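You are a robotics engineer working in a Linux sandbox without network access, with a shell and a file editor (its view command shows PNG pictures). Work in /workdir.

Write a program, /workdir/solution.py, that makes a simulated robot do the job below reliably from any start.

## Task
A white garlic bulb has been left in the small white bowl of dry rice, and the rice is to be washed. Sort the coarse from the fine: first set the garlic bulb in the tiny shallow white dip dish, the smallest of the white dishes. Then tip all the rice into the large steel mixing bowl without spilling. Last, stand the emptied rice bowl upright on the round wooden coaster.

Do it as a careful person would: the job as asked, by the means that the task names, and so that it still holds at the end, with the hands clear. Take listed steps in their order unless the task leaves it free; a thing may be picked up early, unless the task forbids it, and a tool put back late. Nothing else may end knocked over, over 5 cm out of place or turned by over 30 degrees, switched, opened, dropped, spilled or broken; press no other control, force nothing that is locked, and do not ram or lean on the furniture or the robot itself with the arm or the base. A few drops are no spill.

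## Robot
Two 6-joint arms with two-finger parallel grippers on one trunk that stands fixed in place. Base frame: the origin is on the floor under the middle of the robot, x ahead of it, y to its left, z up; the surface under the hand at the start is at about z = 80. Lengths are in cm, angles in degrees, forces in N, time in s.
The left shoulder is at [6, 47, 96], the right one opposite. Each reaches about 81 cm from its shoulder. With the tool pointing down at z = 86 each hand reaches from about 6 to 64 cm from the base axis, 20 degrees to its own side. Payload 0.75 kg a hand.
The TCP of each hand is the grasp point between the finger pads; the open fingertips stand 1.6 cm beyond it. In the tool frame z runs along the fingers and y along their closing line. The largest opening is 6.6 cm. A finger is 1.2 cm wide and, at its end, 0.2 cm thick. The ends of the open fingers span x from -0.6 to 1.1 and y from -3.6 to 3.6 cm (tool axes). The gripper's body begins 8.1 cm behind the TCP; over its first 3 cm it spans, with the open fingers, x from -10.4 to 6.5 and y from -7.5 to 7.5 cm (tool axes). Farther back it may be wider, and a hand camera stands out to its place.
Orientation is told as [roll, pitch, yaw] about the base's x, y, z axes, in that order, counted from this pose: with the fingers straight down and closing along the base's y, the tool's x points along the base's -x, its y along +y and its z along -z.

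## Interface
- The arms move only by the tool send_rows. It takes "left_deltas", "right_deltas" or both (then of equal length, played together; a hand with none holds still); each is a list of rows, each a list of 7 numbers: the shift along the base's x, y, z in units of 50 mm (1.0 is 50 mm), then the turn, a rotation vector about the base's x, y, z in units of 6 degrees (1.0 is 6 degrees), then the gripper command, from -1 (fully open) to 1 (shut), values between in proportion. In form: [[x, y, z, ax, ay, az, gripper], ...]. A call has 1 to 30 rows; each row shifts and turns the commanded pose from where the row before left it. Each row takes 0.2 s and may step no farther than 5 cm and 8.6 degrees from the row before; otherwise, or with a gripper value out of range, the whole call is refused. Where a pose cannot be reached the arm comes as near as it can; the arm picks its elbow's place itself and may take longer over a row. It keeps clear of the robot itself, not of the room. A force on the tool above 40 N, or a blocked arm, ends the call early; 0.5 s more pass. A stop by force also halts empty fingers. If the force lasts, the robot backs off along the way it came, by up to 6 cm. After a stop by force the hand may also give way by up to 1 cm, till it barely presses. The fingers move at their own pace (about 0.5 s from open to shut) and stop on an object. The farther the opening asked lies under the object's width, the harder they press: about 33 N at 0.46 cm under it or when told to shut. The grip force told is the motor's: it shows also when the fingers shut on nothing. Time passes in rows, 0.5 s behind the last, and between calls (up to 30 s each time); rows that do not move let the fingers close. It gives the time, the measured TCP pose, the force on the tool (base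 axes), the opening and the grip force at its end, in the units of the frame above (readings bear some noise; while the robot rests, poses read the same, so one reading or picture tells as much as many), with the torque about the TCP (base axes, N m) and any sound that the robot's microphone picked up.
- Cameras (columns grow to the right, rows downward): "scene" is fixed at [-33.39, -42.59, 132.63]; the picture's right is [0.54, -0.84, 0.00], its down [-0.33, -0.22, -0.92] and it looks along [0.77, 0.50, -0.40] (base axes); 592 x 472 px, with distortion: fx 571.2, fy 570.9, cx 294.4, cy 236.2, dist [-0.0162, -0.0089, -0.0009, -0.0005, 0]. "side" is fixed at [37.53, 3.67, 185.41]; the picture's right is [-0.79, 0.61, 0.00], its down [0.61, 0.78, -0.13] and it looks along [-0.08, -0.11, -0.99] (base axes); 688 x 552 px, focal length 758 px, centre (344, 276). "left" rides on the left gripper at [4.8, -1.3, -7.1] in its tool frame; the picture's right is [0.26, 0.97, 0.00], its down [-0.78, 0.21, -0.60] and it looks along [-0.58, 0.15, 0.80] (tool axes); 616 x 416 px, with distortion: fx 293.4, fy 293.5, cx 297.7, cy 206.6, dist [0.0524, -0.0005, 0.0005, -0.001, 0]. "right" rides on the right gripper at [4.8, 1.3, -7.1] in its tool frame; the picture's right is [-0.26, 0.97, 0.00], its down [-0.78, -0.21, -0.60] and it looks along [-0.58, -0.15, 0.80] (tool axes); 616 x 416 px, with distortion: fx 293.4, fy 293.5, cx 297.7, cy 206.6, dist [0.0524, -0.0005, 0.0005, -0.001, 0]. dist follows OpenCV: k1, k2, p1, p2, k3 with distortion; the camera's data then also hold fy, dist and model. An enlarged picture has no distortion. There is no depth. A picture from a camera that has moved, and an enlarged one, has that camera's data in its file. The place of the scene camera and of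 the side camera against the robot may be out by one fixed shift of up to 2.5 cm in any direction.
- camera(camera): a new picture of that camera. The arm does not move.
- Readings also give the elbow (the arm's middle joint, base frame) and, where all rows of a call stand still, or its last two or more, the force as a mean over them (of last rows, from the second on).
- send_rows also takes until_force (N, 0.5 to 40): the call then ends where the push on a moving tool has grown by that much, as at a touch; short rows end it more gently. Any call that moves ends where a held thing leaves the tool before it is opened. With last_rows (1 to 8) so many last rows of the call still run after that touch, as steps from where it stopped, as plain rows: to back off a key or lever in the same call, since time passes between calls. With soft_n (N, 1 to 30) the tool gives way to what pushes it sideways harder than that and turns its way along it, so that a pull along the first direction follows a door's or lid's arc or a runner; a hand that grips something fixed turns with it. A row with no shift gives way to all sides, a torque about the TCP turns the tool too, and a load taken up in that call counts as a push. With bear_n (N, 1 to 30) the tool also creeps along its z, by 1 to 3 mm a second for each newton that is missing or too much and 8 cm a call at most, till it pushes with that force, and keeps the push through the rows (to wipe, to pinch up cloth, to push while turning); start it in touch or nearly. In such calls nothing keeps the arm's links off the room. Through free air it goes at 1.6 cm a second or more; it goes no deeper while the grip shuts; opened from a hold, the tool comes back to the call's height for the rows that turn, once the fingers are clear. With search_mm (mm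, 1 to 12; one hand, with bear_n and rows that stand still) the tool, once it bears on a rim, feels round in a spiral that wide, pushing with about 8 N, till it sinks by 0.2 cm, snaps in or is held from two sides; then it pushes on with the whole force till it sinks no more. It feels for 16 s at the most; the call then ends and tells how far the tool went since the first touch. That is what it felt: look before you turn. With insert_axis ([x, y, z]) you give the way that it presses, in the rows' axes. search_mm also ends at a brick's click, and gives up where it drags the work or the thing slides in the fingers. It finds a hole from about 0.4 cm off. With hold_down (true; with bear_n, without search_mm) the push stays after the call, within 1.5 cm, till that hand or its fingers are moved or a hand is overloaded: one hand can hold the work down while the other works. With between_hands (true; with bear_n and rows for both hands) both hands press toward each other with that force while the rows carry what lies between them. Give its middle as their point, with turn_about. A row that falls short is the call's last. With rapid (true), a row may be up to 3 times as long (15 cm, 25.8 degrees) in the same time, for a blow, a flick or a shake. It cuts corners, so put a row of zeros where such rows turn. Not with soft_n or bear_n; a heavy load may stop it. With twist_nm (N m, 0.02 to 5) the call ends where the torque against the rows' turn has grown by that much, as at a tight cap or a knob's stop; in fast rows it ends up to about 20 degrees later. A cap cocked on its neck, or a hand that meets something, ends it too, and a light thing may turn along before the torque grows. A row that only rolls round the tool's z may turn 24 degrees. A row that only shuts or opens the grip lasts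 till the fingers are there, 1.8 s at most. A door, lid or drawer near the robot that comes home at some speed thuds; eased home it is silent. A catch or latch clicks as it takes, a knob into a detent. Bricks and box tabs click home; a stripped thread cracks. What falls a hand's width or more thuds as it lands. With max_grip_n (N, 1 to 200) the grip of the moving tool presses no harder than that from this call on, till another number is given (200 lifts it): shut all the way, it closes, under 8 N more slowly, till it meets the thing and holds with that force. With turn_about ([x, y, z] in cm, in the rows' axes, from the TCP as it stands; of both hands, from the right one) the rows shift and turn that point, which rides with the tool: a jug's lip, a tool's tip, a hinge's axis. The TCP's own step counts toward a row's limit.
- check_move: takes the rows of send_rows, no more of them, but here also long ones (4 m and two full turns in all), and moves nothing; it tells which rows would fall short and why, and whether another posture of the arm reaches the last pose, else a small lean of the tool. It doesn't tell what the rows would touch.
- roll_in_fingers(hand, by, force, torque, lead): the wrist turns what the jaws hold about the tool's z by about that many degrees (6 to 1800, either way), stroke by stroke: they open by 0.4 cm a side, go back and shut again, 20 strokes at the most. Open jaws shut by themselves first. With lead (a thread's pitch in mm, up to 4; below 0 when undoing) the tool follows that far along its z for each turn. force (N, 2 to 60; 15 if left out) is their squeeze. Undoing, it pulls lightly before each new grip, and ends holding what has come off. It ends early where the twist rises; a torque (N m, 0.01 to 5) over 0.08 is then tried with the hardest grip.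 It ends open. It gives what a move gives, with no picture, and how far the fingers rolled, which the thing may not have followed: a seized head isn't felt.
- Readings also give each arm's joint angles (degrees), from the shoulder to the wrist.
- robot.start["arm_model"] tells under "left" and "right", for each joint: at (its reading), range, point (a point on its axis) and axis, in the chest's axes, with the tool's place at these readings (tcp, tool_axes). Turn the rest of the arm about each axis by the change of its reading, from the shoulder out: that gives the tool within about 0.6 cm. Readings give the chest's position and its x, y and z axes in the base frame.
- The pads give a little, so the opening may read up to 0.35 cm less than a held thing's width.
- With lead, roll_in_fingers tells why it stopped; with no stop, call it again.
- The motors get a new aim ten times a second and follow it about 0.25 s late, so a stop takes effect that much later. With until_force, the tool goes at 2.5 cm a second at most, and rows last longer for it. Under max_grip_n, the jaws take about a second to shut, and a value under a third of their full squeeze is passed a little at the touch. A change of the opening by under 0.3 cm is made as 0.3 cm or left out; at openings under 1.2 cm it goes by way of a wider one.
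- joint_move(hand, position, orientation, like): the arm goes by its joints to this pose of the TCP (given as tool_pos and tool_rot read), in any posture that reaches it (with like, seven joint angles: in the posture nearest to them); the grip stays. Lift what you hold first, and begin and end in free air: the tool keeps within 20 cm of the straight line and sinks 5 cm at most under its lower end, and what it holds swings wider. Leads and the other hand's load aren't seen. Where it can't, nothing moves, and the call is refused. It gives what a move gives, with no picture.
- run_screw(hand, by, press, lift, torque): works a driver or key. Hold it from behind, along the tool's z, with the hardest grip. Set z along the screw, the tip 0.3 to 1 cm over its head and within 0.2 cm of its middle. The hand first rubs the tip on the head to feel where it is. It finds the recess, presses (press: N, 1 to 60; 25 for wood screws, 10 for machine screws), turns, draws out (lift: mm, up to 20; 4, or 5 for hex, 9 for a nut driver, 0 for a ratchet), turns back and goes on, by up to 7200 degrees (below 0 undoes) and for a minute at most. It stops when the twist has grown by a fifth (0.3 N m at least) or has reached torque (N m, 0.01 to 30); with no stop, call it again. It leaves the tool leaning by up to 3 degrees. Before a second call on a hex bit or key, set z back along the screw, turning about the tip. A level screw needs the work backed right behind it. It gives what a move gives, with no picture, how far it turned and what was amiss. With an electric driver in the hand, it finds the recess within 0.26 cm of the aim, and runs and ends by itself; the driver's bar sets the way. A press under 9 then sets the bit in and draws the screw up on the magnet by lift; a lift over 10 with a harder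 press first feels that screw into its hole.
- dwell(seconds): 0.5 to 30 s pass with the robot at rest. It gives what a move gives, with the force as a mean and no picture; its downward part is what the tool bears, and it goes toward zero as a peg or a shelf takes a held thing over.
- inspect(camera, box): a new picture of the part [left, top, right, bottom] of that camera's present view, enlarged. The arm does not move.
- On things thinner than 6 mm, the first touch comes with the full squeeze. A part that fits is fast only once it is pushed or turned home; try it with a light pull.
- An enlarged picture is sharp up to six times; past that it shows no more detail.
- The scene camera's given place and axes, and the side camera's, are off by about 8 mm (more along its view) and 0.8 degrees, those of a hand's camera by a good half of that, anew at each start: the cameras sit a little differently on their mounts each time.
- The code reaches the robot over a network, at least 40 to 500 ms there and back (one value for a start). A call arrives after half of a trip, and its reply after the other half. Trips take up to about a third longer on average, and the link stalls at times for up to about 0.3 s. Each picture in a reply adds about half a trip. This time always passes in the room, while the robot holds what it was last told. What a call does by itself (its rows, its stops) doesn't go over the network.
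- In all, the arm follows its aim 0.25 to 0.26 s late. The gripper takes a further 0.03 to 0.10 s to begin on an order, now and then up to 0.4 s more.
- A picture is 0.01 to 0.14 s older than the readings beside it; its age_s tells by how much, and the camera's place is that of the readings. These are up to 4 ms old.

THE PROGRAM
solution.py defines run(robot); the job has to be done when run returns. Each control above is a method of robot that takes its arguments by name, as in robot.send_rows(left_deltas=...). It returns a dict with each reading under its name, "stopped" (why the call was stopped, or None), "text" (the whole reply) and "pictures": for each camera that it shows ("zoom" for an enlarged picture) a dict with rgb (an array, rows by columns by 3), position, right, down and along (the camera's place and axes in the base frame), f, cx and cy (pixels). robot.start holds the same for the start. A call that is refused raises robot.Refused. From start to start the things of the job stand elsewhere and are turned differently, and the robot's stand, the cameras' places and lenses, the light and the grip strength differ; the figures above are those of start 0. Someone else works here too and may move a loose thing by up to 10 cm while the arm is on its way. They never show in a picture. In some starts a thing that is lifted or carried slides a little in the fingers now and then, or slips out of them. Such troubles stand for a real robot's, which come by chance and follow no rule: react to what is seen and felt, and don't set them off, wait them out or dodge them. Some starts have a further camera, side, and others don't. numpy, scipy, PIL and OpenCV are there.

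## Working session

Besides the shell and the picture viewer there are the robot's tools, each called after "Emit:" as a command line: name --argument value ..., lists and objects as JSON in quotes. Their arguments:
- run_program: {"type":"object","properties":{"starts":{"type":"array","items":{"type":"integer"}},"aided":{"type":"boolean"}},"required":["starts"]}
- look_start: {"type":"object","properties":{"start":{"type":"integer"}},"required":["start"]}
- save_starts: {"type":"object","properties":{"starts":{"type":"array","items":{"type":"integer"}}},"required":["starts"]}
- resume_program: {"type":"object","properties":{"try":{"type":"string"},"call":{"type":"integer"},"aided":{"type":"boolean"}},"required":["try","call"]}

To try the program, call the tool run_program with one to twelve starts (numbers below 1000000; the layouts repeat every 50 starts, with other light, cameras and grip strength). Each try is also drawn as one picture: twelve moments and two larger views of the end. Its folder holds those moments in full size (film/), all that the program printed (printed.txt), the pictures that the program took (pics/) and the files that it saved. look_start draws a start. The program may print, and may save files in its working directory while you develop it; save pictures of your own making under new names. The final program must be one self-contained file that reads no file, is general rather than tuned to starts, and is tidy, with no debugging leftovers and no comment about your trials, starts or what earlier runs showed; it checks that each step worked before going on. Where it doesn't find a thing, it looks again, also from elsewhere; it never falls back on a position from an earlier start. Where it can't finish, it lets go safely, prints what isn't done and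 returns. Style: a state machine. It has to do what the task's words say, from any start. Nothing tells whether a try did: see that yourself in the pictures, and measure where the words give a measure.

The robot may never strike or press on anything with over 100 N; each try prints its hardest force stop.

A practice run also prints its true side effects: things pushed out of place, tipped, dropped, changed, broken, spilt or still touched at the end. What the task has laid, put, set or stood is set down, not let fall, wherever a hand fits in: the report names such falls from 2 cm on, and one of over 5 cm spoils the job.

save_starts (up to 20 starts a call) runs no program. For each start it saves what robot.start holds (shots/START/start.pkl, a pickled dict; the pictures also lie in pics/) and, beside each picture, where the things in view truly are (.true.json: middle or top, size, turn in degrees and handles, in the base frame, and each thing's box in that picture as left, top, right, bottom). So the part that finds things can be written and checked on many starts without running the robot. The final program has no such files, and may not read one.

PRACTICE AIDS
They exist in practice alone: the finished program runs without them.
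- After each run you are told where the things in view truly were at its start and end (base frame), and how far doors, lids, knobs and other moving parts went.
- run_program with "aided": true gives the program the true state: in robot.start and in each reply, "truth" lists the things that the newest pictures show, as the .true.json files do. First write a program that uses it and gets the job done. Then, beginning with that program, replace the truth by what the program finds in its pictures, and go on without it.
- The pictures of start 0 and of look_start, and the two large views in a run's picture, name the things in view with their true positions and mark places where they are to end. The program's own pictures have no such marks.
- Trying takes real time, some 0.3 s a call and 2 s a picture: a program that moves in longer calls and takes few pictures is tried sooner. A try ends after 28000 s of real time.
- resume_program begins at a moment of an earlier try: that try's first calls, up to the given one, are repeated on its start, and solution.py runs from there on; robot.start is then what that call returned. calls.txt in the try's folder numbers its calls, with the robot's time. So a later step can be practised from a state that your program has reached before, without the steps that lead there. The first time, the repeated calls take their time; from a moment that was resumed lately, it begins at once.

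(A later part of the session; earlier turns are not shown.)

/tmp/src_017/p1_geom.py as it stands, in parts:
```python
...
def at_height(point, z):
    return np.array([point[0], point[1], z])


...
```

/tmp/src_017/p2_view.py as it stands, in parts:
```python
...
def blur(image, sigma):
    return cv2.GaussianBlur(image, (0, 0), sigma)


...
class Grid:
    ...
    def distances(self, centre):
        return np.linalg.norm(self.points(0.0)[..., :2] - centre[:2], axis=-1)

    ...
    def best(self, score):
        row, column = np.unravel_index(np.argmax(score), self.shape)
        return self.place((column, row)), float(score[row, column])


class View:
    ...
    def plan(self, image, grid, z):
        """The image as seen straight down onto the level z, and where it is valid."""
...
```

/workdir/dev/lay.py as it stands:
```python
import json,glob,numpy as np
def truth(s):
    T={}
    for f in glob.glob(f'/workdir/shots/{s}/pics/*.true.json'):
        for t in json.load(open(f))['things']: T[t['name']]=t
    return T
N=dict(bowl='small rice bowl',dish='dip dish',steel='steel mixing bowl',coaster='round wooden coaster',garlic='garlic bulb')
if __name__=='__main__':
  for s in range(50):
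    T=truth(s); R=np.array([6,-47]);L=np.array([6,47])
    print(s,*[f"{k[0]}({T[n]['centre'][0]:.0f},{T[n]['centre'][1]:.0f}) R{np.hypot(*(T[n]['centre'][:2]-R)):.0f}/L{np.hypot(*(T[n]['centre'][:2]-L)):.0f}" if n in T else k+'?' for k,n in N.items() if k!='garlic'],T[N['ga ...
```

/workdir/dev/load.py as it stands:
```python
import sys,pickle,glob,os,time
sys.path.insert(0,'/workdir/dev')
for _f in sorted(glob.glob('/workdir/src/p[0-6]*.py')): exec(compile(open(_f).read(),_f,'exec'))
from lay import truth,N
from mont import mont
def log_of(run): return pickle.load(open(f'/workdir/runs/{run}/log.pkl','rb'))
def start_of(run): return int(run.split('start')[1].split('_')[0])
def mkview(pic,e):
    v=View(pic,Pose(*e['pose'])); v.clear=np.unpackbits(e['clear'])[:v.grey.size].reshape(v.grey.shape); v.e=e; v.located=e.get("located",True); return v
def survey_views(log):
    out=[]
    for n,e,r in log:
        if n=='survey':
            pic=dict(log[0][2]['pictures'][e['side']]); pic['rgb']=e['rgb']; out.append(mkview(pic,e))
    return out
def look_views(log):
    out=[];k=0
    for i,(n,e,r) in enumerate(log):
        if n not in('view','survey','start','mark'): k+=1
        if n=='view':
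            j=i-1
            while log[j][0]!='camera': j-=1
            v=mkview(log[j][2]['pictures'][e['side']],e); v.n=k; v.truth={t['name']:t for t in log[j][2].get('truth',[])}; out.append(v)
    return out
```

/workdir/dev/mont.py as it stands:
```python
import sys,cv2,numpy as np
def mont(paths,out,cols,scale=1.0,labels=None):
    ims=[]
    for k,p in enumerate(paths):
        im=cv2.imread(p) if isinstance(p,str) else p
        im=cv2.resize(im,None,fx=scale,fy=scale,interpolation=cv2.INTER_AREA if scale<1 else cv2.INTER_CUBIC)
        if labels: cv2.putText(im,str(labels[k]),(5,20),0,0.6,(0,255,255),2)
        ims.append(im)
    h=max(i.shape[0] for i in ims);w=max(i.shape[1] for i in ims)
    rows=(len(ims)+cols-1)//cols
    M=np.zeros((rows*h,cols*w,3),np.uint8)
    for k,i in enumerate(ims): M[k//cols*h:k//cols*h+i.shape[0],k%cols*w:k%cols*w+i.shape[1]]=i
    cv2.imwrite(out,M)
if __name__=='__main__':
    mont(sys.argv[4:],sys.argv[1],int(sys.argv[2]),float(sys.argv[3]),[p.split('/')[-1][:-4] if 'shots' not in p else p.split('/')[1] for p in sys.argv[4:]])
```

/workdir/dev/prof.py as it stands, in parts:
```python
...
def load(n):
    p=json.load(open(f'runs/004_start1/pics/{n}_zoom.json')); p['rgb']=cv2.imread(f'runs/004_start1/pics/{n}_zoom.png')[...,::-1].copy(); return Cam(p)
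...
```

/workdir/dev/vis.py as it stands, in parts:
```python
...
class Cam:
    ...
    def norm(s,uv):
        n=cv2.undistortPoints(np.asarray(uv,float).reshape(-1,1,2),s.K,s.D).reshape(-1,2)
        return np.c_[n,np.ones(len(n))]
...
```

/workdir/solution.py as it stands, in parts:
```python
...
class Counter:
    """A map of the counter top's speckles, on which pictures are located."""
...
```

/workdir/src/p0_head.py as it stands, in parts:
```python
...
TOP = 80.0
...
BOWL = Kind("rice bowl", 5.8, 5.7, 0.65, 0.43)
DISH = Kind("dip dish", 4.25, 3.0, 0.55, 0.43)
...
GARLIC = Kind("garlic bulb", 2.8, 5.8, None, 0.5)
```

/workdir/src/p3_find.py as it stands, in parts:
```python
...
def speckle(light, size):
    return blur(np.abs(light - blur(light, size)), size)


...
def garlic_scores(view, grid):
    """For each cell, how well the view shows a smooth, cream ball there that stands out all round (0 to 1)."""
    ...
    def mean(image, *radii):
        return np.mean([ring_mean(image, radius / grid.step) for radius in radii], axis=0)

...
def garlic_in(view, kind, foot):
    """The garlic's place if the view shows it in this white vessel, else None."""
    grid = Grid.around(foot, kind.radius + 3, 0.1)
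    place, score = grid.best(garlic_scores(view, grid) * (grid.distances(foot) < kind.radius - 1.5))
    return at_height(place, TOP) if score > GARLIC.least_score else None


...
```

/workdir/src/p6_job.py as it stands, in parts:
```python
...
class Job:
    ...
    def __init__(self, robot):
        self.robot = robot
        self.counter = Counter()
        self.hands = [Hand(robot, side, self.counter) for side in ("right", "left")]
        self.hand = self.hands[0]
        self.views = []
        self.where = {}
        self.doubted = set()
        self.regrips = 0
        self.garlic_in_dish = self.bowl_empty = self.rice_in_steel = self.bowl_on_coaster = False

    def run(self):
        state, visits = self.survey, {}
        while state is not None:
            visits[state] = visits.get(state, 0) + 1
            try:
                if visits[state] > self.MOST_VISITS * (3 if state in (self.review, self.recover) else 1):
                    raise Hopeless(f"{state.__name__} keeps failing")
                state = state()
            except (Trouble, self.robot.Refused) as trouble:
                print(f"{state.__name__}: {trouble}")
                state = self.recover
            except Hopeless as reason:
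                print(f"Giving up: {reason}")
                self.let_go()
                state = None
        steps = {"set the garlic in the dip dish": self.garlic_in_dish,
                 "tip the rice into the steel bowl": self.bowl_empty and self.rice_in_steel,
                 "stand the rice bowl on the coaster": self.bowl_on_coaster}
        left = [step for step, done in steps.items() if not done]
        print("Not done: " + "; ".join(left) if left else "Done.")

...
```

```bash
cd /workdir; python3 - <<'E'
def sub(f,a,b):
    s=open(f).read(); assert s.count(a)==1,(f,a,s.count(a)); open(f,'w').write(s.replace(a,b))
sub('src/p3_find.py','''    place, score = grid.best(garlic_scores(view, grid) * (grid.distances(foot) < kind.radius - 1.5))
    return at_height(place, TOP) if score > GARLIC.least_score else None
''','''    from_middle, least = grid.distances(foot), GARLIC.least_score
    if kind is DISH:
        # The empty dish is evenly white, so any outline in it already speaks for the bulb.
        light = view.plan(view.light, grid, foot[2] + kind.height)[0]
        if speckle(blur(light, 0.7), 2.0)[from_middle < kind.radius - 0.9].mean() < 0.015:
            return None
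        least /= 2
    place, score = grid.best(garlic_scores(view, grid) * (from_middle < kind.radius - 2.3))
    return at_height(place, TOP) if score > least else None
''')
E
cd dev; cat > t_gi5.py <<'E'
from load import *
R=pickle.load(open('/tmp/gi.pkl','rb')); bad=0
for r in R:
    v=mkview(r['pic'],r['e']); kind=DISH if r['kind']=='dip dish' else BOWL
    if (garlic_in(v,kind,r['foot']) is not None)!=bool(r['gin']): bad+=1; print(r['run'],r['n'],r['kind'],r['gin'])
print(bad,len(R))
E
python3 t_gi5.py; for s in 50 52 56 57 58 59; do echo "== $s"; awk '/STATE take_garlic/{n++} n>=2' ../runs/022_start$s/notes.txt | awk '/STATE take_bowl/{exit} {print}' | grep -E "truth|STATE|sight|EXC" | cut -c1-120; done
```

```text
0 570
== 50
STATE take_garlic
     sight garlic bulb [ 35.9 -15.5  80. ]
       truth g[35.9, -15.0, 83.5] t125 f78.8
       truth g[35.9, -14.9, 90.1] t124 f85.4
STATE put_garlic
       truth g[26.8, -12.4, 90.3] t124 f85.6
     sight dip dish [ 29.4 -12.   80. ]
       truth g[28.9, -12.5, 86.8] t124 f82.1
       truth g[28.8, -12.4, 84.1] t125 f79.4
       truth g[29.1, -12.4, 83.1] t125 f78.4
       truth g[29.1, -12.5, 82.7] t125 f78.0
STATE review
     sight dip dish [ 29.56 -12.15  80.  ]
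     sight rice bowl [ 39.96 -26.8   80.  ]
== 52
STATE take_garlic
     sight garlic bulb [ 36. -16.  80.]
       truth g[34.3, -13.7, 84.8] t54 f80.1 d[31.6, -8.8, 81.5] t0 f80.0
       truth g[34.5, -13.4, 91.3] t55 f86.6
STATE put_garlic
       truth g[24.5, -18.3, 92.0] t52 f87.3
     sight dip dish [31.57 -8.72 80.  ]
       truth g[31.8, -7.9, 87.6] t55 f82.9
       truth g[31.9, -7.9, 85.6] t54 f80.9
       truth g[31.9, -7.9, 84.5] t54 f79.8
       truth g[31.0, -9.6, 83.4] t3 f80.7
STATE review
     sight dip dish [31.56 -8.76 80.  ]
     sight rice bowl [ 39.92 -21.92  80.  ]
== 56
STATE take_garlic
     sight garlic bulb [ 38.1 -10.3  80. ]
       truth g[36.8, -8.9, 82.1] t120 f77.4
       truth g[37.2, -9.1, 83.0] t121 f78.4
       truth g[37.5, -8.9, 89.9] t121 f85.3
STATE put_garlic
       truth g[30.8, -3.2, 90.1] t118 f85.4
     sight dip dish [32.44 -5.31 80.  ]
       truth g[32.9, -3.6, 87.2] t121 f82.5
       truth g[32.9, -3.6, 84.0] t121 f79.3
       truth g[32.7, -3.6, 82.9] t121 f78.3
STATE review
     sight dip dish [32.46 -5.23 80.  ]
     sight rice bowl [ 44.83 -17.55  80.  ]
== 57
STATE take_garlic
     sight garlic bulb [ 41.2 -10.3  80. ]
       truth g[41.5, -10.5, 83.3] t125 f78.6
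       truth g[41.8, -10.4, 90.2] t125 f85.5
STATE put_garlic
       truth g[37.1, -3.9, 90.4] t123 f85.7
     sight dip dish [36.2  -6.05 80.  ]
       truth g[36.8, -6.1, 87.1] t126 f82.4
       truth g[36.9, -5.9, 84.4] t125 f79.7
       truth g[36.9, -5.8, 83.3] t125 f78.6
       truth g[36.9, -5.8, 82.7] t125 f78.0
STATE review
     sight dip dish [36.2  -6.05 80.  ]
     sight rice bowl [ 44.85 -21.95  80.  ]
== 58
STATE take_garlic
     sight garlic bulb [39.9 -8.5 80. ]
       truth g[40.4, -8.9, 83.7] t146 f79.5
       truth g[40.5, -8.8, 90.4] t145 f86.2
STATE put_garlic
       truth g[31.4, -3.9, 90.7] t144 f86.5
     sight dip dish None
       truth g[31.6, -5.9, 98.5] t146 f94.3
     sight dip dish [33.64 -6.62 80.  ]
       truth g[33.4, -6.4, 87.5] t146 f83.3
       truth g[33.5, -6.3, 84.4] t146 f80.2
       truth g[33.6, -6.2, 83.5] t146 f79.3
       truth g[33.9, -6.3, 82.5] t138 f78.0
STATE review
     sight dip dish [33.64 -6.59 80.  ]
     sight rice bowl [ 40.14 -22.04  80.  ]
== 59
STATE take_garlic
     sight garlic bulb [ 39.7 -10.1  80. ]
       truth g[39.8, -9.4, 84.1] t6 f81.2
       truth g[40.1, -9.2, 90.6] t6 f87.8
STATE put_garlic
       truth g[34.7, -2.2, 91.7] t12 f88.6
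     sight dip dish [36.2  -3.23 80.  ]
       truth g[36.8, -2.5, 87.9] t15 f84.7
       truth g[37.0, -2.5, 85.0] t15 f81.8
       truth g[36.9, -2.4, 83.9] t15 f80.7
       truth g[36.8, -2.5, 83.4] t3 f80.7
STATE review
     sight dip dish [36.2  -3.25 80.  ]
     sight rice bowl [ 44.79 -17.38  80.  ]
```

```bash
cd /workdir; python3 - <<'E'
def sub(f,a,b,n=1):
    s=open(f).read(); assert s.count(a)==n,(f,a,s.count(a)); open(f,'w').write(s.replace(a,b))
sub('src/p6_job.py','except (Trouble, self.robot.Refused) as trouble:','except self.mishaps as trouble:',2)
sub('src/p6_job.py','''        self.robot = robot
        self.counter = Counter()
''','''        self.robot = robot
        self.mishaps = (Trouble, robot.Refused, ValueError, cv2.error)     # the last two: a fit that breaks down
        self.counter = Counter()
''')
E
cat > dev/final.sh <<'E'
#!/bin/bash
cd /workdir; python3 - <<'P'
import glob
parts=[open(f).read().strip('\n') for f in sorted(glob.glob('src/p[0-6]_*.py'))]
open('solution.py','w').write('\n\n\n'.join(parts)+'\n')
P
python3 -m py_compile solution.py
E
chmod +x dev/final.sh; dev/final.sh; wc -l solution.py; python3 -m pyflakes solution.py 2>&1 | head; awk 'length>120' solution.py; grep -nE "truth|open\(|/tmp|pickle|side\"\]" solution.py
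python3 - <<'E'
import ast,re
src=open('/workdir/solution.py').read(); t=ast.parse(src)
names=[]
for n in ast.walk(t):
    if isinstance(n,(ast.FunctionDef,ast.ClassDef)): names.append(n.name)
    if isinstance(n,ast.Assign):
        for x in ast.walk(n):
            if isinstance(x,ast.Name) and isinstance(x.ctx,ast.Store): names.append(x.id)
            if isinstance(x,ast.Attribute) and isinstance(x.ctx,ast.Store): names.append(x.attr)
    if isinstance(n,(ast.Import,ast.ImportFrom)): names+= [a.asname or a.name for a in n.names]
print('used once:',[n for n in set(names) if len(re.findall(r'\b'+n+r'\b',src))<2])
for f in ast.walk(t):
    if isinstance(f,ast.FunctionDef):
        st={x.id for x in ast.walk(f) if isinstance(x,ast.Name) and isinstance(x.ctx,ast.Store)}|{a.arg for a in f.args.args}
        ld={x.id for x in ast.walk(f) if isinstance(x,ast.Name) and isinstance(x.ctx,ast.Load)}
        if st-ld-{'_','self','cls'}: print(f.name,st-ld)
E
grep -n "#" solution.py | cut -c1-150
```

```text
1379 solution.py
python3.13: No module named pyflakes
used once: ['__matmul__']
19:PAD = np.array([0.43, 0.0, 1.0])    # the middle of the finger pads in the tool frame
21:HOVER = 97.0        # the TCP's height on the way from one thing to the next
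22:CARRY = 95.5        # the least height of the rice bowl and of its hand over the steel bowl
23:FEW_GRAINS = 2.0    # square cm of rice under which a bowl counts as empty
24:HEAP = 22.0         # square cm of rice from which it counts as poured
25:IMPOSSIBLE = 100.0  # the cost of a path that leaves the arm's range or hits a thing
27:# A round thing: its outer radius, its height, the width of the bright lip along its rim,
28:# and the least score with which it counts as seen.
37:# ------------------------------------------------------------------ geometry
133:# Corners of bodies round the hand (tool frame), the garlic (from the pads) and the rice bowl (from its foot).
197:# ------------------------------------------------------------------ pictures
446:# ------------------------------------------------------------------ finding things
522:        # The empty dish is evenly white, so any outline in it already speaks for the bulb.
600:        # The wall is steeper toward the rim, so a bowl that slides also droops.
636:# ------------------------------------------------------------------ a hand
671:    MOST_SAG = np.array([0.9, 1.5, 4.0, 4.0, 4.0, 4.0])     # along, across and up the arm's plane, and about these
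833:# ------------------------------------------------------------------ choosing poses
837:# Leans of the grip on the rice bowl, and their costs. A steep grip has little of the fingers on the wall;
838:# in a flat one the bowl can turn between the pads.
984:# ------------------------------------------------------------------ the job
995:        self.mishaps = (Trouble, robot.Refused, ValueError, cv2.error)     # the last two: a fit that breaks down
1026:    # ---- helpers
1152:    # ---- states
1241:            # A first grip also pinches grains. Lift, lay the bulb on top of the rice, and take it clean.
1249:            # A bulb that has rolled under a rim is drawn out before it is lifted.
```

Emit:
run_program --starts '[101,213,325,437,549,656,768,870,982,1094,1146,1239]'

```text
start 101: the program ran to its end; ended at 210 s after 95 calls; force stops 0; side effects: none; picture: runs/023_start101/film.png
truly, at the start (base frame, cm): garlic bulb middle [40.0, -22.0, 83.3], turned -90.0 degrees; dip dish middle [32.1, -8.3, 81.5], turned 70.0 degrees; small rice bowl middle [40.0, -22.0, 82.8], turned -90.0 degrees; steel mixing bowl middle [38.0, 16.0, 86.2], turned -90.0 degrees; round wooden coaster middle [47.0, -10.0, 80.7], turned -90.0 degrees; scrap of leek skin middle [24.0, 62.3, 80.1], turned -85.0 degrees; leek middle [51.1, 58.6, 82.9], turned -90.0 degrees; bamboo chopping board middle [40.4, 64.5, 80.9], turned -90.0 degrees
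truly, at the end (base frame, cm): garlic bulb middle [32.2, -8.6, 83.4], turned -97.0 degrees; dip dish middle [32.1, -8.3, 81.5], turned 70.0 degrees; small rice bowl middle [47.1, -10.0, 84.2], turned -37.0 degrees; steel mixing bowl middle [38.0, 16.0, 86.2], turned -90.0 degrees; round wooden coaster middle [47.0, -10.0, 80.7], turned -90.0 degrees; bamboo chopping board middle [40.4, 64.5, 80.9], turned -90.0 degrees; leek middle [51.1, 58.6, 82.9], turned -90.0 degrees; dial middle [55.0, -61.0, 84.8], turned to 0.0 degrees (shut 0.0, open 355.0); ginger root middle [53.5, -53.0, 81.1], turned -10.0 degrees; pepper mill's head middle [65.0, -65.0, 94.7], turned to 0.0 degrees (shut 0.0, open 360.0); kitchen timer middle [55.0, -61.0, 81.7], turned -100.0 degrees; induction plate heat dial middle [56.4, -36.0, 83.7], turned to 210.0 degrees (shut 210.0, open 0.0)
truly, parts that move: induction plate heat dial turns from 210 (shut) to 0 (open) degrees: 210 at the start, 210 to 210 on the way, 210 at the end; pepper mill's head turns from 0 (shut) to 360 (open) degrees: 0 at the start, 0 to 0 on the way, 0 at the end; kitchen scale tare button slides from 0 (shut) to 2 (open) mm: -0 at the start, -0 to -0 on the way, -0 at the end; top drawer slides from 0 (shut) to 475 (open) mm: 0 at the start, 0 to 0 on the way, 0 at the end; left pan cupboard door turns from 0 (shut) to 108 (open) degrees: 0 at the start, 0 to 0 on the way, 0 at the end; second drawer slides from 0 (shut) to 475 (open) mm: 0 at the start, 0 to 0 on the way, 0 at the end; dial turns from 0 (shut) to 355 (open) degrees: 0 at the start, 0 to 0 on the way, 0 at the end
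Done.

start 213: the program ran to its end; ended at 205 s after 95 calls; force stops 0; side effects: none; picture: runs/023_start213/film.png
truly, at the start (base frame, cm): garlic bulb middle [40.0, -22.0, 83.3], turned -90.0 degrees; dip dish middle [32.5, -8.3, 81.5], turned 168.0 degrees; small rice bowl middle [40.0, -22.0, 82.8], turned -90.0 degrees; steel mixing bowl middle [33.6, 17.1, 86.2], turned -95.0 degrees; round wooden coaster middle [47.0, -10.0, 80.7], turned -90.0 degrees; scrap of leek skin middle [24.0, 62.3, 80.1], turned -85.0 degrees; leek middle [51.1, 58.6, 82.9], turned -90.0 degrees; bamboo chopping board middle [40.4, 64.5, 80.9], turned -90.0 degrees
truly, at the end (base frame, cm): garlic bulb middle [33.1, -8.4, 83.4], turned -85.0 degrees; dip dish middle [32.5, -8.3, 81.5], turned 168.0 degrees; small rice bowl middle [47.0, -9.7, 84.2], turned -78.0 degrees; steel mixing bowl middle [33.6, 17.1, 86.2], turned -95.0 degrees; round wooden coaster middle [47.0, -10.0, 80.7], turned -90.0 degrees; bamboo chopping board middle [40.4, 64.5, 80.9], turned -90.0 degrees; leek middle [51.1, 58.6, 82.9], turned -90.0 degrees; dial middle [55.0, -61.0, 84.8], turned to 0.0 degrees (shut 0.0, open 355.0); ginger root middle [53.5, -53.0, 81.1], turned -10.0 degrees; pepper mill's head middle [65.0, -65.0, 94.7], turned to 0.0 degrees (shut 0.0, open 360.0); kitchen timer middle [55.0, -61.0, 81.7], turned -100.0 degrees
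truly, parts that move: induction plate heat dial turns from 210 (shut) to 0 (open) degrees: 210 at the start, 210 to 210 on the way, 210 at the end; dial turns from 0 (shut) to 355 (open) degrees: 0 at the start, 0 to 0 on the way, 0 at the end; pepper mill's head turns from 0 (shut) to 360 (open) degrees: 0 at the start, 0 to 0 on the way, 0 at the end; kitchen scale tare button slides from 0 (shut) to 2 (open) mm: -0 at the start, -0 to -0 on the way, -0 at the end; top drawer slides from 0 (shut) to 475 (open) mm: 0 at the start, 0 to 0 on the way, 0 at the end
Done.

start 325: the program ran to its end; ended at 208 s after 94 calls; force stops 0; side effects: none; picture: runs/023_start325/film.png
truly, at the start (base frame, cm): garlic bulb middle [45.0, -27.0, 83.3], turned -90.0 degrees; dip dish middle [35.2, -8.1, 81.5], turned -147.0 degrees; small rice bowl middle [45.0, -27.0, 82.8], turned -90.0 degrees; steel mixing bowl middle [38.1, 12.1, 86.2], turned 0.0 degrees; round wooden coaster middle [52.0, -15.0, 80.7], turned -90.0 degrees; scrap of leek skin middle [29.0, 57.3, 80.1], turned -85.0 degrees; bamboo chopping board middle [45.4, 59.5, 80.9], turned -90.0 degrees; leek middle [56.1, 53.6, 82.9], turned -90.0 degrees
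truly, at the end (base frame, cm): garlic bulb middle [35.6, -7.6, 83.8], turned -48.0 degrees; dip dish middle [35.2, -8.1, 81.5], turned -147.0 degrees; small rice bowl middle [52.2, -14.4, 84.2], turned -77.0 degrees; steel mixing bowl middle [38.1, 12.1, 86.2], turned 0.0 degrees; round wooden coaster middle [52.0, -15.0, 80.7], turned -90.0 degrees; bamboo chopping board middle [45.4, 59.5, 80.9], turned -90.0 degrees; leek middle [56.1, 53.6, 82.9], turned -90.0 degrees; glass wok lid middle [39.8, 78.0, 83.9], turned -90.0 degrees
truly, parts that move: induction plate heat dial turns from 210 (shut) to 0 (open) degrees: 210 at the start, 210 to 210 on the way, 210 at the end; kitchen scale tare button slides from 0 (shut) to 2 (open) mm: -0 at the start, -0 to -0 on the way, -0 at the end; top drawer slides from 0 (shut) to 475 (open) mm: 0 at the start, 0 to 0 on the way, 0 at the end; second drawer slides from 0 (shut) to 475 (open) mm: 0 at the start, 0 to 0 on the way, 0 at the end; left pan cupboard door turns from 0 (shut) to 108 (open) degrees: 0 at the start, 0 to 0 on the way, 0 at the end; dial turns from 0 (shut) to 355 (open) degrees: 0 at the start, 0 to 0 on the way, 0 at the end
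Done.

start 437: the program ran to its end; ended at 229 s after 95 calls; force stops 0; side effects: none; picture: runs/023_start437/film.png
truly, at the start (base frame, cm): garlic bulb middle [45.0, -22.0, 83.3], turned -90.0 degrees; dip dish middle [36.3, -8.0, 81.5], turned 165.0 degrees; small rice bowl middle [45.0, -22.0, 82.8], turned -90.0 degrees; steel mixing bowl middle [43.0, 16.0, 86.2], turned -90.0 degrees; round wooden coaster middle [52.0, -10.0, 80.7], turned -90.0 degrees; scrap of leek skin middle [29.0, 62.3, 80.1], turned -85.0 degrees; bamboo chopping board middle [45.4, 64.5, 80.9], turned -90.0 degrees; leek middle [56.1, 58.6, 82.9], turned -90.0 degrees
truly, at the end (base frame, cm): garlic bulb middle [36.1, -8.2, 83.4], turned -91.0 degrees; dip dish middle [36.3, -8.0, 81.5], turned 165.0 degrees; small rice bowl middle [53.0, -9.6, 84.2], turned -102.0 degrees; steel mixing bowl middle [43.0, 16.0, 86.2], turned -90.0 degrees; round wooden coaster middle [52.0, -10.0, 80.7], turned -90.0 degrees; bamboo chopping board middle [45.4, 64.5, 80.9], turned -90.0 degrees; leek middle [56.1, 58.6, 82.9], turned -90.0 degrees
truly, parts that move: induction plate heat dial turns from 210 (shut) to 0 (open) degrees: 210 at the start, 210 to 210 on the way, 210 at the end; kitchen scale tare button slides from 0 (shut) to 2 (open) mm: -0 at the start, -0 to -0 on the way, -0 at the end; top drawer slides from 0 (shut) to 475 (open) mm: 0 at the start, 0 to 0 on the way, 0 at the end; left pan cupboard door turns from 0 (shut) to 108 (open) degrees: 0 at the start, 0 to 0 on the way, 0 at the end; second drawer slides from 0 (shut) to 475 (open) mm: 0 at the start, 0 to 0 on the way, 0 at the end
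Done.

start 549: the program ran to its end; ended at 221 s after 95 calls; force stops 0; side effects: none; picture: runs/023_start549/film.png
truly, at the start (base frame, cm): garlic bulb middle [45.0, -27.0, 83.3], turned -90.0 degrees; dip dish middle [36.5, -11.4, 81.5], turned -113.0 degrees; small rice bowl middle [45.0, -27.0, 82.8], turned -90.0 degrees; steel mixing bowl middle [39.4, 14.8, 86.2], turned -173.0 degrees; round wooden coaster middle [52.0, -15.0, 80.7], turned -90.0 degrees; scrap of leek skin middle [29.0, 57.3, 80.1], turned -85.0 degrees; bamboo chopping board middle [45.4, 59.5, 80.9], turned -90.0 degrees; leek middle [56.1, 53.6, 82.9], turned -90.0 degrees
truly, at the end (base frame, cm): garlic bulb middle [37.0, -11.3, 83.4], turned -77.0 degrees; dip dish middle [36.5, -11.4, 81.5], turned -113.0 degrees; small rice bowl middle [51.9, -14.9, 84.2], turned -89.0 degrees; steel mixing bowl middle [39.4, 14.8, 86.2], turned -173.0 degrees; round wooden coaster middle [52.0, -15.0, 80.7], turned -90.0 degrees; bamboo chopping board middle [45.4, 59.5, 80.9], turned -90.0 degrees; leek middle [56.1, 53.6, 82.9], turned -90.0 degrees
truly, parts that move: induction plate heat dial turns from 210 (shut) to 0 (open) degrees: 210 at the start, 210 to 210 on the way, 210 at the end; kitchen scale tare button slides from 0 (shut) to 2 (open) mm: -0 at the start, -0 to -0 on the way, -0 at the end; top drawer slides from 0 (shut) to 475 (open) mm: 0 at the start, 0 to 0 on the way, 0 at the end; dial turns from 0 (shut) to 355 (open) degrees: 0 at the start, 0 to 0 on the way, 0 at the end; second drawer slides from 0 (shut) to 475 (open) mm: 0 at the start, 0 to 0 on the way, 0 at the end; left pan cupboard door turns from 0 (shut) to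 108 (open) degrees: 0 at the start, 0 to 0 on the way, 0 at the end
Done.

start 656: the program ran to its end; ended at 268 s after 102 calls; force stops 0; side effects: none; picture: runs/023_start656/film.png
truly, at the start (base frame, cm): garlic bulb middle [45.0, -17.0, 83.3], turned -90.0 degrees; dip dish middle [32.4, -4.8, 81.5], turned 163.0 degrees; small rice bowl middle [45.0, -17.0, 82.8], turned -90.0 degrees; steel mixing bowl middle [41.4, 25.3, 86.2], turned 90.0 degrees; round wooden coaster middle [48.1, -1.9, 80.7], turned 175.0 degrees
truly, at the end (base frame, cm): garlic bulb middle [32.7, -4.7, 83.4], turned -70.0 degrees; dip dish middle [32.4, -4.8, 81.5], turned 163.0 degrees; small rice bowl middle [48.0, -2.1, 84.2], turned -51.0 degrees; steel mixing bowl middle [41.4, 25.3, 86.2], turned 90.0 degrees; round wooden coaster middle [48.1, -1.9, 80.7], turned 175.0 degrees; bamboo chopping board middle [45.4, 69.5, 80.9], turned -90.0 degrees; leek middle [56.1, 63.6, 82.9], turned -90.0 degrees; dial middle [60.0, -56.0, 84.8], turned to 0.0 degrees (shut 0.0, open 355.0)
truly, parts that move: induction plate heat dial turns from 210 (shut) to 0 (open) degrees: 210 at the start, 210 to 210 on the way, 210 at the end; dial turns from 0 (shut) to 355 (open) degrees: 0 at the start, 0 to 0 on the way, 0 at the end; kitchen scale tare button slides from 0 (shut) to 2 (open) mm: -0 at the start, -0 to -0 on the way, -0 at the end; top drawer slides from 0 (shut) to 475 (open) mm: 0 at the start, 0 to 0 on the way, 0 at the end; left pan cupboard door turns from 0 (shut) to 108 (open) degrees: 0 at the start, 0 to 0 on the way, 0 at the end; second drawer slides from 0 (shut) to 475 (open) mm: 0 at the start, 0 to 0 on the way,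 0 at the end
Done.

start 768: the program ran to its end; ended at 225 s after 95 calls; force stops 0; side effects: none; picture: runs/023_start768/film.png
truly, at the start (base frame, cm): garlic bulb middle [40.0, -22.0, 83.3], turned -90.0 degrees; dip dish middle [31.6, -5.8, 81.5], turned -67.0 degrees; small rice bowl middle [40.0, -22.0, 82.8], turned -90.0 degrees; steel mixing bowl middle [38.0, 16.0, 86.2], turned -90.0 degrees; round wooden coaster middle [47.0, -10.0, 80.7], turned -90.0 degrees; scrap of leek skin middle [24.0, 62.3, 80.1], turned -85.0 degrees; leek middle [51.1, 58.6, 82.9], turned -90.0 degrees; bamboo chopping board middle [40.4, 64.5, 80.9], turned -90.0 degrees
truly, at the end (base frame, cm): garlic bulb middle [32.2, -5.8, 83.4], turned -134.0 degrees; dip dish middle [31.7, -5.6, 81.5], turned -67.0 degrees; small rice bowl middle [46.8, -10.2, 84.2], turned -132.0 degrees; steel mixing bowl middle [38.0, 16.0, 86.2], turned -90.0 degrees; round wooden coaster middle [47.0, -10.0, 80.7], turned -90.0 degrees; bamboo chopping board middle [40.4, 64.5, 80.9], turned -90.0 degrees; leek middle [51.1, 58.6, 82.9], turned -90.0 degrees; dial middle [55.0, -61.0, 84.8], turned to 0.0 degrees (shut 0.0, open 355.0); ginger root middle [53.5, -53.0, 81.1], turned -10.0 degrees; pepper mill's head middle [65.0, -65.0, 94.7], turned to 0.0 degrees (shut 0.0, open 360.0); induction plate heat dial middle [56.4, -36.0, 83.7], turned to 210.0 degrees (shut 210.0, open 0.0)
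truly, parts that move: induction plate heat dial turns from 210 (shut) to 0 (open) degrees: 210 at the start, 210 to 210 on the way, 210 at the end; dial turns from 0 (shut) to 355 (open) degrees: 0 at the start, 0 to 0 on the way, 0 at the end; kitchen scale tare button slides from 0 (shut) to 2 (open) mm: -0 at the start, -0 to -0 on the way, -0 at the end; pepper mill's head turns from 0 (shut) to 360 (open) degrees: 0 at the start, 0 to 0 on the way, 0 at the end
Done.

start 870: the program ran to its end; ended at 207 s after 95 calls; force stops 0; side effects: none; picture: runs/023_start870/film.png
truly, at the start (base frame, cm): garlic bulb middle [45.0, -22.0, 83.3], turned -90.0 degrees; dip dish middle [40.8, -7.4, 81.5], turned 179.0 degrees; small rice bowl middle [45.0, -22.0, 82.8], turned -90.0 degrees; steel mixing bowl middle [39.1, 12.2, 86.2], turned 174.0 degrees; round wooden coaster middle [52.0, -10.0, 80.7], turned -90.0 degrees; scrap of leek skin middle [29.0, 62.3, 80.1], turned -85.0 degrees; bamboo chopping board middle [45.4, 64.5, 80.9], turned -90.0 degrees; leek middle [56.1, 58.6, 82.9], turned -90.0 degrees
truly, at the end (base frame, cm): garlic bulb middle [40.8, -6.9, 83.4], turned -41.0 degrees; dip dish middle [40.8, -7.4, 81.5], turned 179.0 degrees; small rice bowl middle [51.9, -9.9, 84.2], turned -78.0 degrees; steel mixing bowl middle [39.1, 12.2, 86.2], turned 174.0 degrees; round wooden coaster middle [52.0, -10.0, 80.7], turned -90.0 degrees; bamboo chopping board middle [45.4, 64.5, 80.9], turned -90.0 degrees; leek middle [56.1, 58.6, 82.9], turned -90.0 degrees
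truly, parts that move: induction plate heat dial turns from 210 (shut) to 0 (open) degrees: 210 at the start, 210 to 210 on the way, 210 at the end; kitchen scale tare button slides from 0 (shut) to 2 (open) mm: -0 at the start, -0 to -0 on the way, -0 at the end; top drawer slides from 0 (shut) to 475 (open) mm: 0 at the start, 0 to 0 on the way, 0 at the end; left pan cupboard door turns from 0 (shut) to 108 (open) degrees: 0 at the start, 0 to 0 on the way, 0 at the end; second drawer slides from 0 (shut) to 475 (open) mm: 0 at the start, 0 to 0 on the way, 0 at the end; dial turns from 0 (shut) to 355 (open) degrees: 0 at the start, 0 to 0 on the way, 0 at the end
Done.

start 982: the program ran to its end; ended at 237 s after 98 calls; force stops 0; side effects: none; picture: runs/023_start982/film.png
truly, at the start (base frame, cm): garlic bulb middle [40.0, -22.0, 83.3], turned -90.0 degrees; dip dish middle [26.8, -11.0, 81.5], turned -174.0 degrees; small rice bowl middle [40.0, -22.0, 82.8], turned -90.0 degrees; steel mixing bowl middle [35.4, 20.0, 86.2], turned -9.0 degrees; round wooden coaster middle [41.6, -2.3, 80.7], turned -3.0 degrees; scrap of leek skin middle [24.0, 62.3, 80.1], turned -85.0 degrees; leek middle [51.1, 58.6, 82.9], turned -90.0 degrees; bamboo chopping board middle [40.4, 64.5, 80.9], turned -90.0 degrees
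truly, at the end (base frame, cm): garlic bulb middle [27.2, -10.7, 83.4], turned -80.0 degrees; dip dish middle [26.8, -11.0, 81.5], turned -174.0 degrees; small rice bowl middle [41.2, -1.7, 84.2], turned -69.0 degrees; steel mixing bowl middle [35.4, 20.0, 86.2], turned -9.0 degrees; round wooden coaster middle [41.6, -2.3, 80.7], turned -3.0 degrees; leek middle [51.1, 58.6, 82.9], turned -90.0 degrees; bamboo chopping board middle [40.4, 64.5, 80.9], turned -90.0 degrees; dial middle [55.0, -61.0, 84.8], turned to 0.0 degrees (shut 0.0, open 355.0); ginger root middle [53.5, -53.0, 81.1], turned -10.0 degrees; pepper mill's head middle [65.0, -65.0, 94.7], turned to 0.0 degrees (shut 0.0, open 360.0); kitchen timer middle [55.0, -61.0, 81.7], turned -100.0 degrees; induction plate heat dial middle [56.4, -36.0, 83.7], turned to 210.0 degrees (shut 210.0, open 0.0)
truly, parts that move: induction plate heat dial turns from 210 (shut) to 0 (open) degrees: 210 at the start, 210 to 210 on the way, 210 at the end; dial turns from 0 (shut) to 355 (open) degrees: 0 at the start, 0 to 0 on the way, 0 at the end; pepper mill's head turns from 0 (shut) to 360 (open) degrees: 0 at the start, 0 to 0 on the way, 0 at the end; kitchen scale tare button slides from 0 (shut) to 2 (open) mm: -0 at the start, -0 to -0 on the way, -0 at the end; top drawer slides from 0 (shut) to 475 (open) mm: 0 at the start, 0 to 0 on the way, 0 at the end; left pan cupboard door turns from 0 (shut) to 108 (open) degrees: 0 at the start, 0 to 0 on the way, 0 at the end; second drawer slides from 0 (shut) to 475 (open) mm: 0 at the start, 0 to 0 on the way, 0 at the end
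Done.

start 1094: the program ran to its end; ended at 230 s after 95 calls; force stops 0; side effects: none; picture: runs/023_start1094/film.png
truly, at the start (base frame, cm): garlic bulb middle [40.0, -17.0, 83.3], turned -90.0 degrees; dip dish middle [28.2, -0.4, 81.5], turned -164.0 degrees; small rice bowl middle [40.0, -17.0, 82.8], turned -90.0 degrees; steel mixing bowl middle [38.0, 21.0, 86.2], turned -90.0 degrees; round wooden coaster middle [47.0, -5.0, 80.7], turned -90.0 degrees; tomato middle [55.6, 13.7, 82.6]
truly, at the end (base frame, cm): garlic bulb middle [28.4, -0.5, 83.4], turned -108.0 degrees; dip dish middle [28.2, -0.4, 81.5], turned -164.0 degrees; small rice bowl middle [48.1, -4.8, 84.2], turned -78.0 degrees; steel mixing bowl middle [38.0, 21.0, 86.2], turned -90.0 degrees; round wooden coaster middle [47.0, -5.0, 80.7], turned -90.0 degrees; dial middle [55.0, -56.0, 84.8], turned to 0.0 degrees (shut 0.0, open 355.0); leek middle [51.1, 63.6, 82.9], turned -90.0 degrees; bamboo chopping board middle [40.4, 69.5, 80.9], turned -90.0 degrees; pepper mill's head middle [65.0, -60.0, 94.7], turned to 0.0 degrees (shut 0.0, open 360.0); ginger root middle [53.5, -48.0, 81.1], turned -10.0 degrees; kitchen timer middle [55.0, -56.0, 81.7], turned -100.0 degrees
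truly, parts that move: induction plate heat dial turns from 210 (shut) to 0 (open) degrees: 210 at the start, 210 to 210 on the way, 210 at the end; dial turns from 0 (shut) to 355 (open) degrees: 0 at the start, 0 to 0 on the way, 0 at the end; pepper mill's head turns from 0 (shut) to 360 (open) degrees: 0 at the start, 0 to 0 on the way, 0 at the end; kitchen scale tare button slides from 0 (shut) to 2 (open) mm: -0 at the start, -0 to -0 on the way, -0 at the end; top drawer slides from 0 (shut) to 475 (open) mm: 0 at the start, 0 to 0 on the way, 0 at the end; second drawer slides from 0 (shut) to 475 (open) mm: 0 at the start, 0 to 0 on the way, 0 at the end
Done.

start 1146: the program ran to its end; ended at 249 s after 103 calls; force stops 0; side effects: none; picture: runs/023_start1146/film.png
truly, at the start (base frame, cm): garlic bulb middle [40.0, -12.0, 83.3], turned -90.0 degrees; dip dish middle [32.9, 3.8, 81.5], turned -28.0 degrees; small rice bowl middle [40.0, -12.0, 82.8], turned -90.0 degrees; steel mixing bowl middle [38.0, 26.0, 86.2], turned -90.0 degrees; round wooden coaster middle [47.0, 0.0, 80.7], turned -90.0 degrees; tomato middle [55.2, 8.8, 82.6]
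truly, at the end (base frame, cm): garlic bulb middle [33.3, 4.2, 83.4], turned -79.0 degrees; dip dish middle [32.9, 3.8, 81.5], turned -28.0 degrees; small rice bowl middle [47.5, -1.2, 84.2], turned -67.0 degrees; steel mixing bowl middle [38.0, 26.0, 86.2], turned -90.0 degrees; round wooden coaster middle [47.0, 0.0, 80.7], turned -90.0 degrees; dial middle [55.0, -51.0, 84.8], turned to 0.0 degrees (shut 0.0, open 355.0); pepper mill's head middle [65.0, -55.0, 94.7], turned to 0.0 degrees (shut 0.0, open 360.0); leek middle [51.1, 68.6, 82.9], turned -90.0 degrees; kitchen timer middle [55.0, -51.0, 81.7], turned -100.0 degrees; ginger root middle [53.5, -43.0, 81.1], turned -10.0 degrees; small sauce bowl middle [54.5, -62.0, 82.5], turned -120.0 degrees; bamboo chopping board middle [40.4, 74.5, 80.9], turned -90.0 degrees
truly, parts that move: induction plate heat dial turns from 210 (shut) to 0 (open) degrees: 210 at the start, 210 to 210 on the way, 210 at the end; dial turns from 0 (shut) to 355 (open) degrees: 0 at the start, 0 to 0 on the way, 0 at the end; pepper mill's head turns from 0 (shut) to 360 (open) degrees: 0 at the start, 0 to 0 on the way, 0 at the end; kitchen scale tare button slides from 0 (shut) to 2 (open) mm: -0 at the start, -0 to -0 on the way, -0 at the end; top drawer slides from 0 (shut) to 475 (open) mm: 0 at the start, 0 to 0 on the way, 0 at the end; second drawer slides from 0 (shut) to 475 (open) mm: 0 at the start, 0 to 0 on the way, 0 at the end
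Done.

start 1239: the program ran to its end; ended at 205 s after 95 calls; force stops 0; side effects: none; picture: runs/023_start1239/film.png
truly, at the start (base frame, cm): garlic bulb middle [40.0, -17.0, 83.3], turned -90.0 degrees; dip dish middle [27.6, -5.4, 81.5], turned -79.0 degrees; small rice bowl middle [40.0, -17.0, 82.8], turned -90.0 degrees; steel mixing bowl middle [38.0, 21.0, 86.2], turned -90.0 degrees; round wooden coaster middle [47.0, -5.0, 80.7], turned -90.0 degrees; scrap of leek skin middle [24.0, 67.3, 80.1], turned -85.0 degrees; leek middle [51.1, 63.6, 82.9], turned -90.0 degrees; bamboo chopping board middle [40.4, 69.5, 80.9], turned -90.0 degrees; induction plate heat dial middle [56.4, -31.0, 83.7], turned to 210.0 degrees (shut 210.0, open 0.0)
truly, at the end (base frame, cm): garlic bulb middle [28.1, -5.1, 83.4], turned -57.0 degrees; dip dish middle [27.6, -5.4, 81.5], turned -79.0 degrees; small rice bowl middle [46.9, -5.6, 84.2], turned -91.0 degrees; steel mixing bowl middle [38.0, 21.0, 86.2], turned -90.0 degrees; round wooden coaster middle [47.0, -5.0, 80.7], turned -90.0 degrees; dial middle [55.0, -56.0, 84.8], turned to 0.0 degrees (shut 0.0, open 355.0); leek middle [51.1, 63.6, 82.9], turned -90.0 degrees; pepper mill's head middle [65.0, -60.0, 94.7], turned to 0.0 degrees (shut 0.0, open 360.0); bamboo chopping board middle [40.4, 69.5, 80.9], turned -90.0 degrees; ginger root middle [53.5, -48.0, 81.1], turned -10.0 degrees; kitchen timer middle [55.0, -56.0, 81.7], turned -100.0 degrees
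truly, parts that move: induction plate heat dial turns from 210 (shut) to 0 (open) degrees: 210 at the start, 210 to 210 on the way, 210 at the end; dial turns from 0 (shut) to 355 (open) degrees: 0 at the start, 0 to 0 on the way, 0 at the end; pepper mill's head turns from 0 (shut) to 360 (open) degrees: 0 at the start, 0 to 0 on the way, 0 at the end; kitchen scale tare button slides from 0 (shut) to 2 (open) mm: -0 at the start, -0 to -0 on the way, -0 at the end; top drawer slides from 0 (shut) to 475 (open) mm: 0 at the start, 0 to 0 on the way, 0 at the end; second drawer slides from 0 (shut) to 475 (open) mm: 0 at the start, 0 to 0 on the way, 0 at the end; left pan cupboard door turns from 0 (shut) to 108 (open) degrees: 0 at the start, 0 to 0 on the way, 0 at the end
Done.
```

```bash
cd /workdir/dev; cat mont.py; ls ../runs/023_start325/pics | tr '\n' ' '; tail -12 ../runs/023_start325/calls.txt | cut -c1-150; cat ../runs/023_start325/pics/$(ls ../runs/023_start325/pics | tail -2 | head -1) | head -c 600
```

```text
import sys,cv2,numpy as np
def mont(paths,out,cols,scale=1.0,labels=None):
    ims=[]
    for k,p in enumerate(paths):
        im=cv2.imread(p) if isinstance(p,str) else p
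        im=cv2.resize(im,None,fx=scale,fy=scale,interpolation=cv2.INTER_AREA if scale<1 else cv2.INTER_CUBIC)
        if labels: cv2.putText(im,str(labels[k]),(5,20),0,0.6,(0,255,255),2)
        ims.append(im)
    h=max(i.shape[0] for i in ims);w=max(i.shape[1] for i in ims)
    rows=(len(ims)+cols-1)//cols
    M=np.zeros((rows*h,cols*w,3),np.uint8)
    for k,i in enumerate(ims): M[k//cols*h:k//cols*h+i.shape[0],k%cols*w:k%cols*w+i.shape[1]]=i
    cv2.imwrite(out,M)
if __name__=='__main__':
    mont(sys.argv[4:],sys.argv[1],int(sys.argv[2]),float(sys.argv[3]),[p.split('/')[-1][:-4] if 'shots' not in p else p.split('/')[1] for p in sys.argv[4:]])
000_left.json 000_left.png 000_right.json 000_right.png 000_scene.json 000_scene.png 000_side.json 000_side.png 002_right.json 002_right.png 005_right.json 005_right.png 007_right.json 007_right.png 011_left.json 011_left.png 013_left.json 013_left.png 016_left.json 016_left.png 020_right.json 020_right.png 023_right.json 023_right.png 025_right.json 025_right.png 027_right.json 027_right.png 043_right.json 043_right.png 045_right.json 045_right.png 048_right.json 048_right.png 059_right.json 059_right.png 061_right.json 061_right.png 066_right.json 066_right.png 068_right.json 068_right.png 076_right.json 076_right.png 078_right.json 078_right.png 081_right.json 081_right.png 083_left.json 083_left.png 093_left.json 093_left.png 097_right.json 097_right.png 099_right.json 099_right.png 101_right.json 101_right.png 117_right.json 117_right.png 119_right.json 119_right.png 83 181.2 s send_rows
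84 183.0 s send_rows
85 184.6 s send_rows
86 186.0 s send_rows
87 188.4 s send_rows
88 190.8 s send_rows
89 192.3 s send_rows
90 197.7 s send_rows
91 197.8 s camera
92 202.1 s send_rows
93 202.2 s camera
94 207.5 s send_rows
{"position": [44.66, -18.27, 107.35], "right": [-0.3194, 0.9462, 0.0498], "down": [0.7485, 0.2196, 0.6257], "along": [0.5811, 0.2372, -0.7785], "f": 293.4, "cx": 297.7, "cy": 206.6, "fy": 293.5, "dist": [0.0524, -0.0005, 0.0005, -0.001, 0], "model": "radial", "age_s": 0.045}
```

```bash
cd /workdir/dev; cat > t_end.py <<'E'
import sys,glob,json,cv2,numpy as np,re
from mont import mont
def crop(f,half,size=210):
    J=json.load(open(f[:-4]+'.json')); im=cv2.imread(f); return J,im
def around(f,P,r,size=215):
    J=json.load(open(f[:-4]+'.json')); im=cv2.imread(f); d=np.array(P)-J['position']; z=d@J['along']
    u=J['cx']+J['f']*(d@J['right'])/z; v=J['cy']+J['f']*(d@J['down'])/z; h=J['f']*r/z
    M=np.array([[size/2/h,0,size/2-u*size/2/h],[0,size/2/h,size/2-v*size/2/h]]); return cv2.warpAffine(im,M,(size,size),flags=cv2.INTER_CUBIC)
from lay import truth,N
ims=[];lab=[]
for d in sys.argv[1:]:
    s=int(d.split('start')[1]); T=truth(s%50); F=sorted(glob.glob(d+'/pics/*.png'))
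    F=[f for f in F if not f.split('/')[-1].startswith('000')]
    sides=[f.split('_')[-1] for f in F]
    dish,bowl=F[-2],F[-1]
    # the picture of the steel bowl after the pour: the last one before the laden hand's last three or four
    C=np.array(T[N['steel']]['centre'])
    k=[i for i in range(1,len(F)) if sides[i]==sides[i-1] and np.linalg.norm(np.array(json.load(open(F[i][:-4]+'.json'))['position'])-json.load(open(F[i-1][:-4]+'.json'))['position'])<0.6 and json.load(open(F[i][:-4]+'.json'))['position'][2]>112]
    st=F[k[-1]] if k else F[-3]
    row=[around(st,C,16),around(dish,T[N['dish']]['centre'],7),around(bowl,np.array(T[N['coaster']]['centre'])+[0,0,4],9)]
    ims.append(np.hstack(row)); lab.append(s)
mont(ims,'/tmp/m.png',2,1.0,lab)
E
python3 t_end.py ../runs/023_start*
```

```text
(no output)
```

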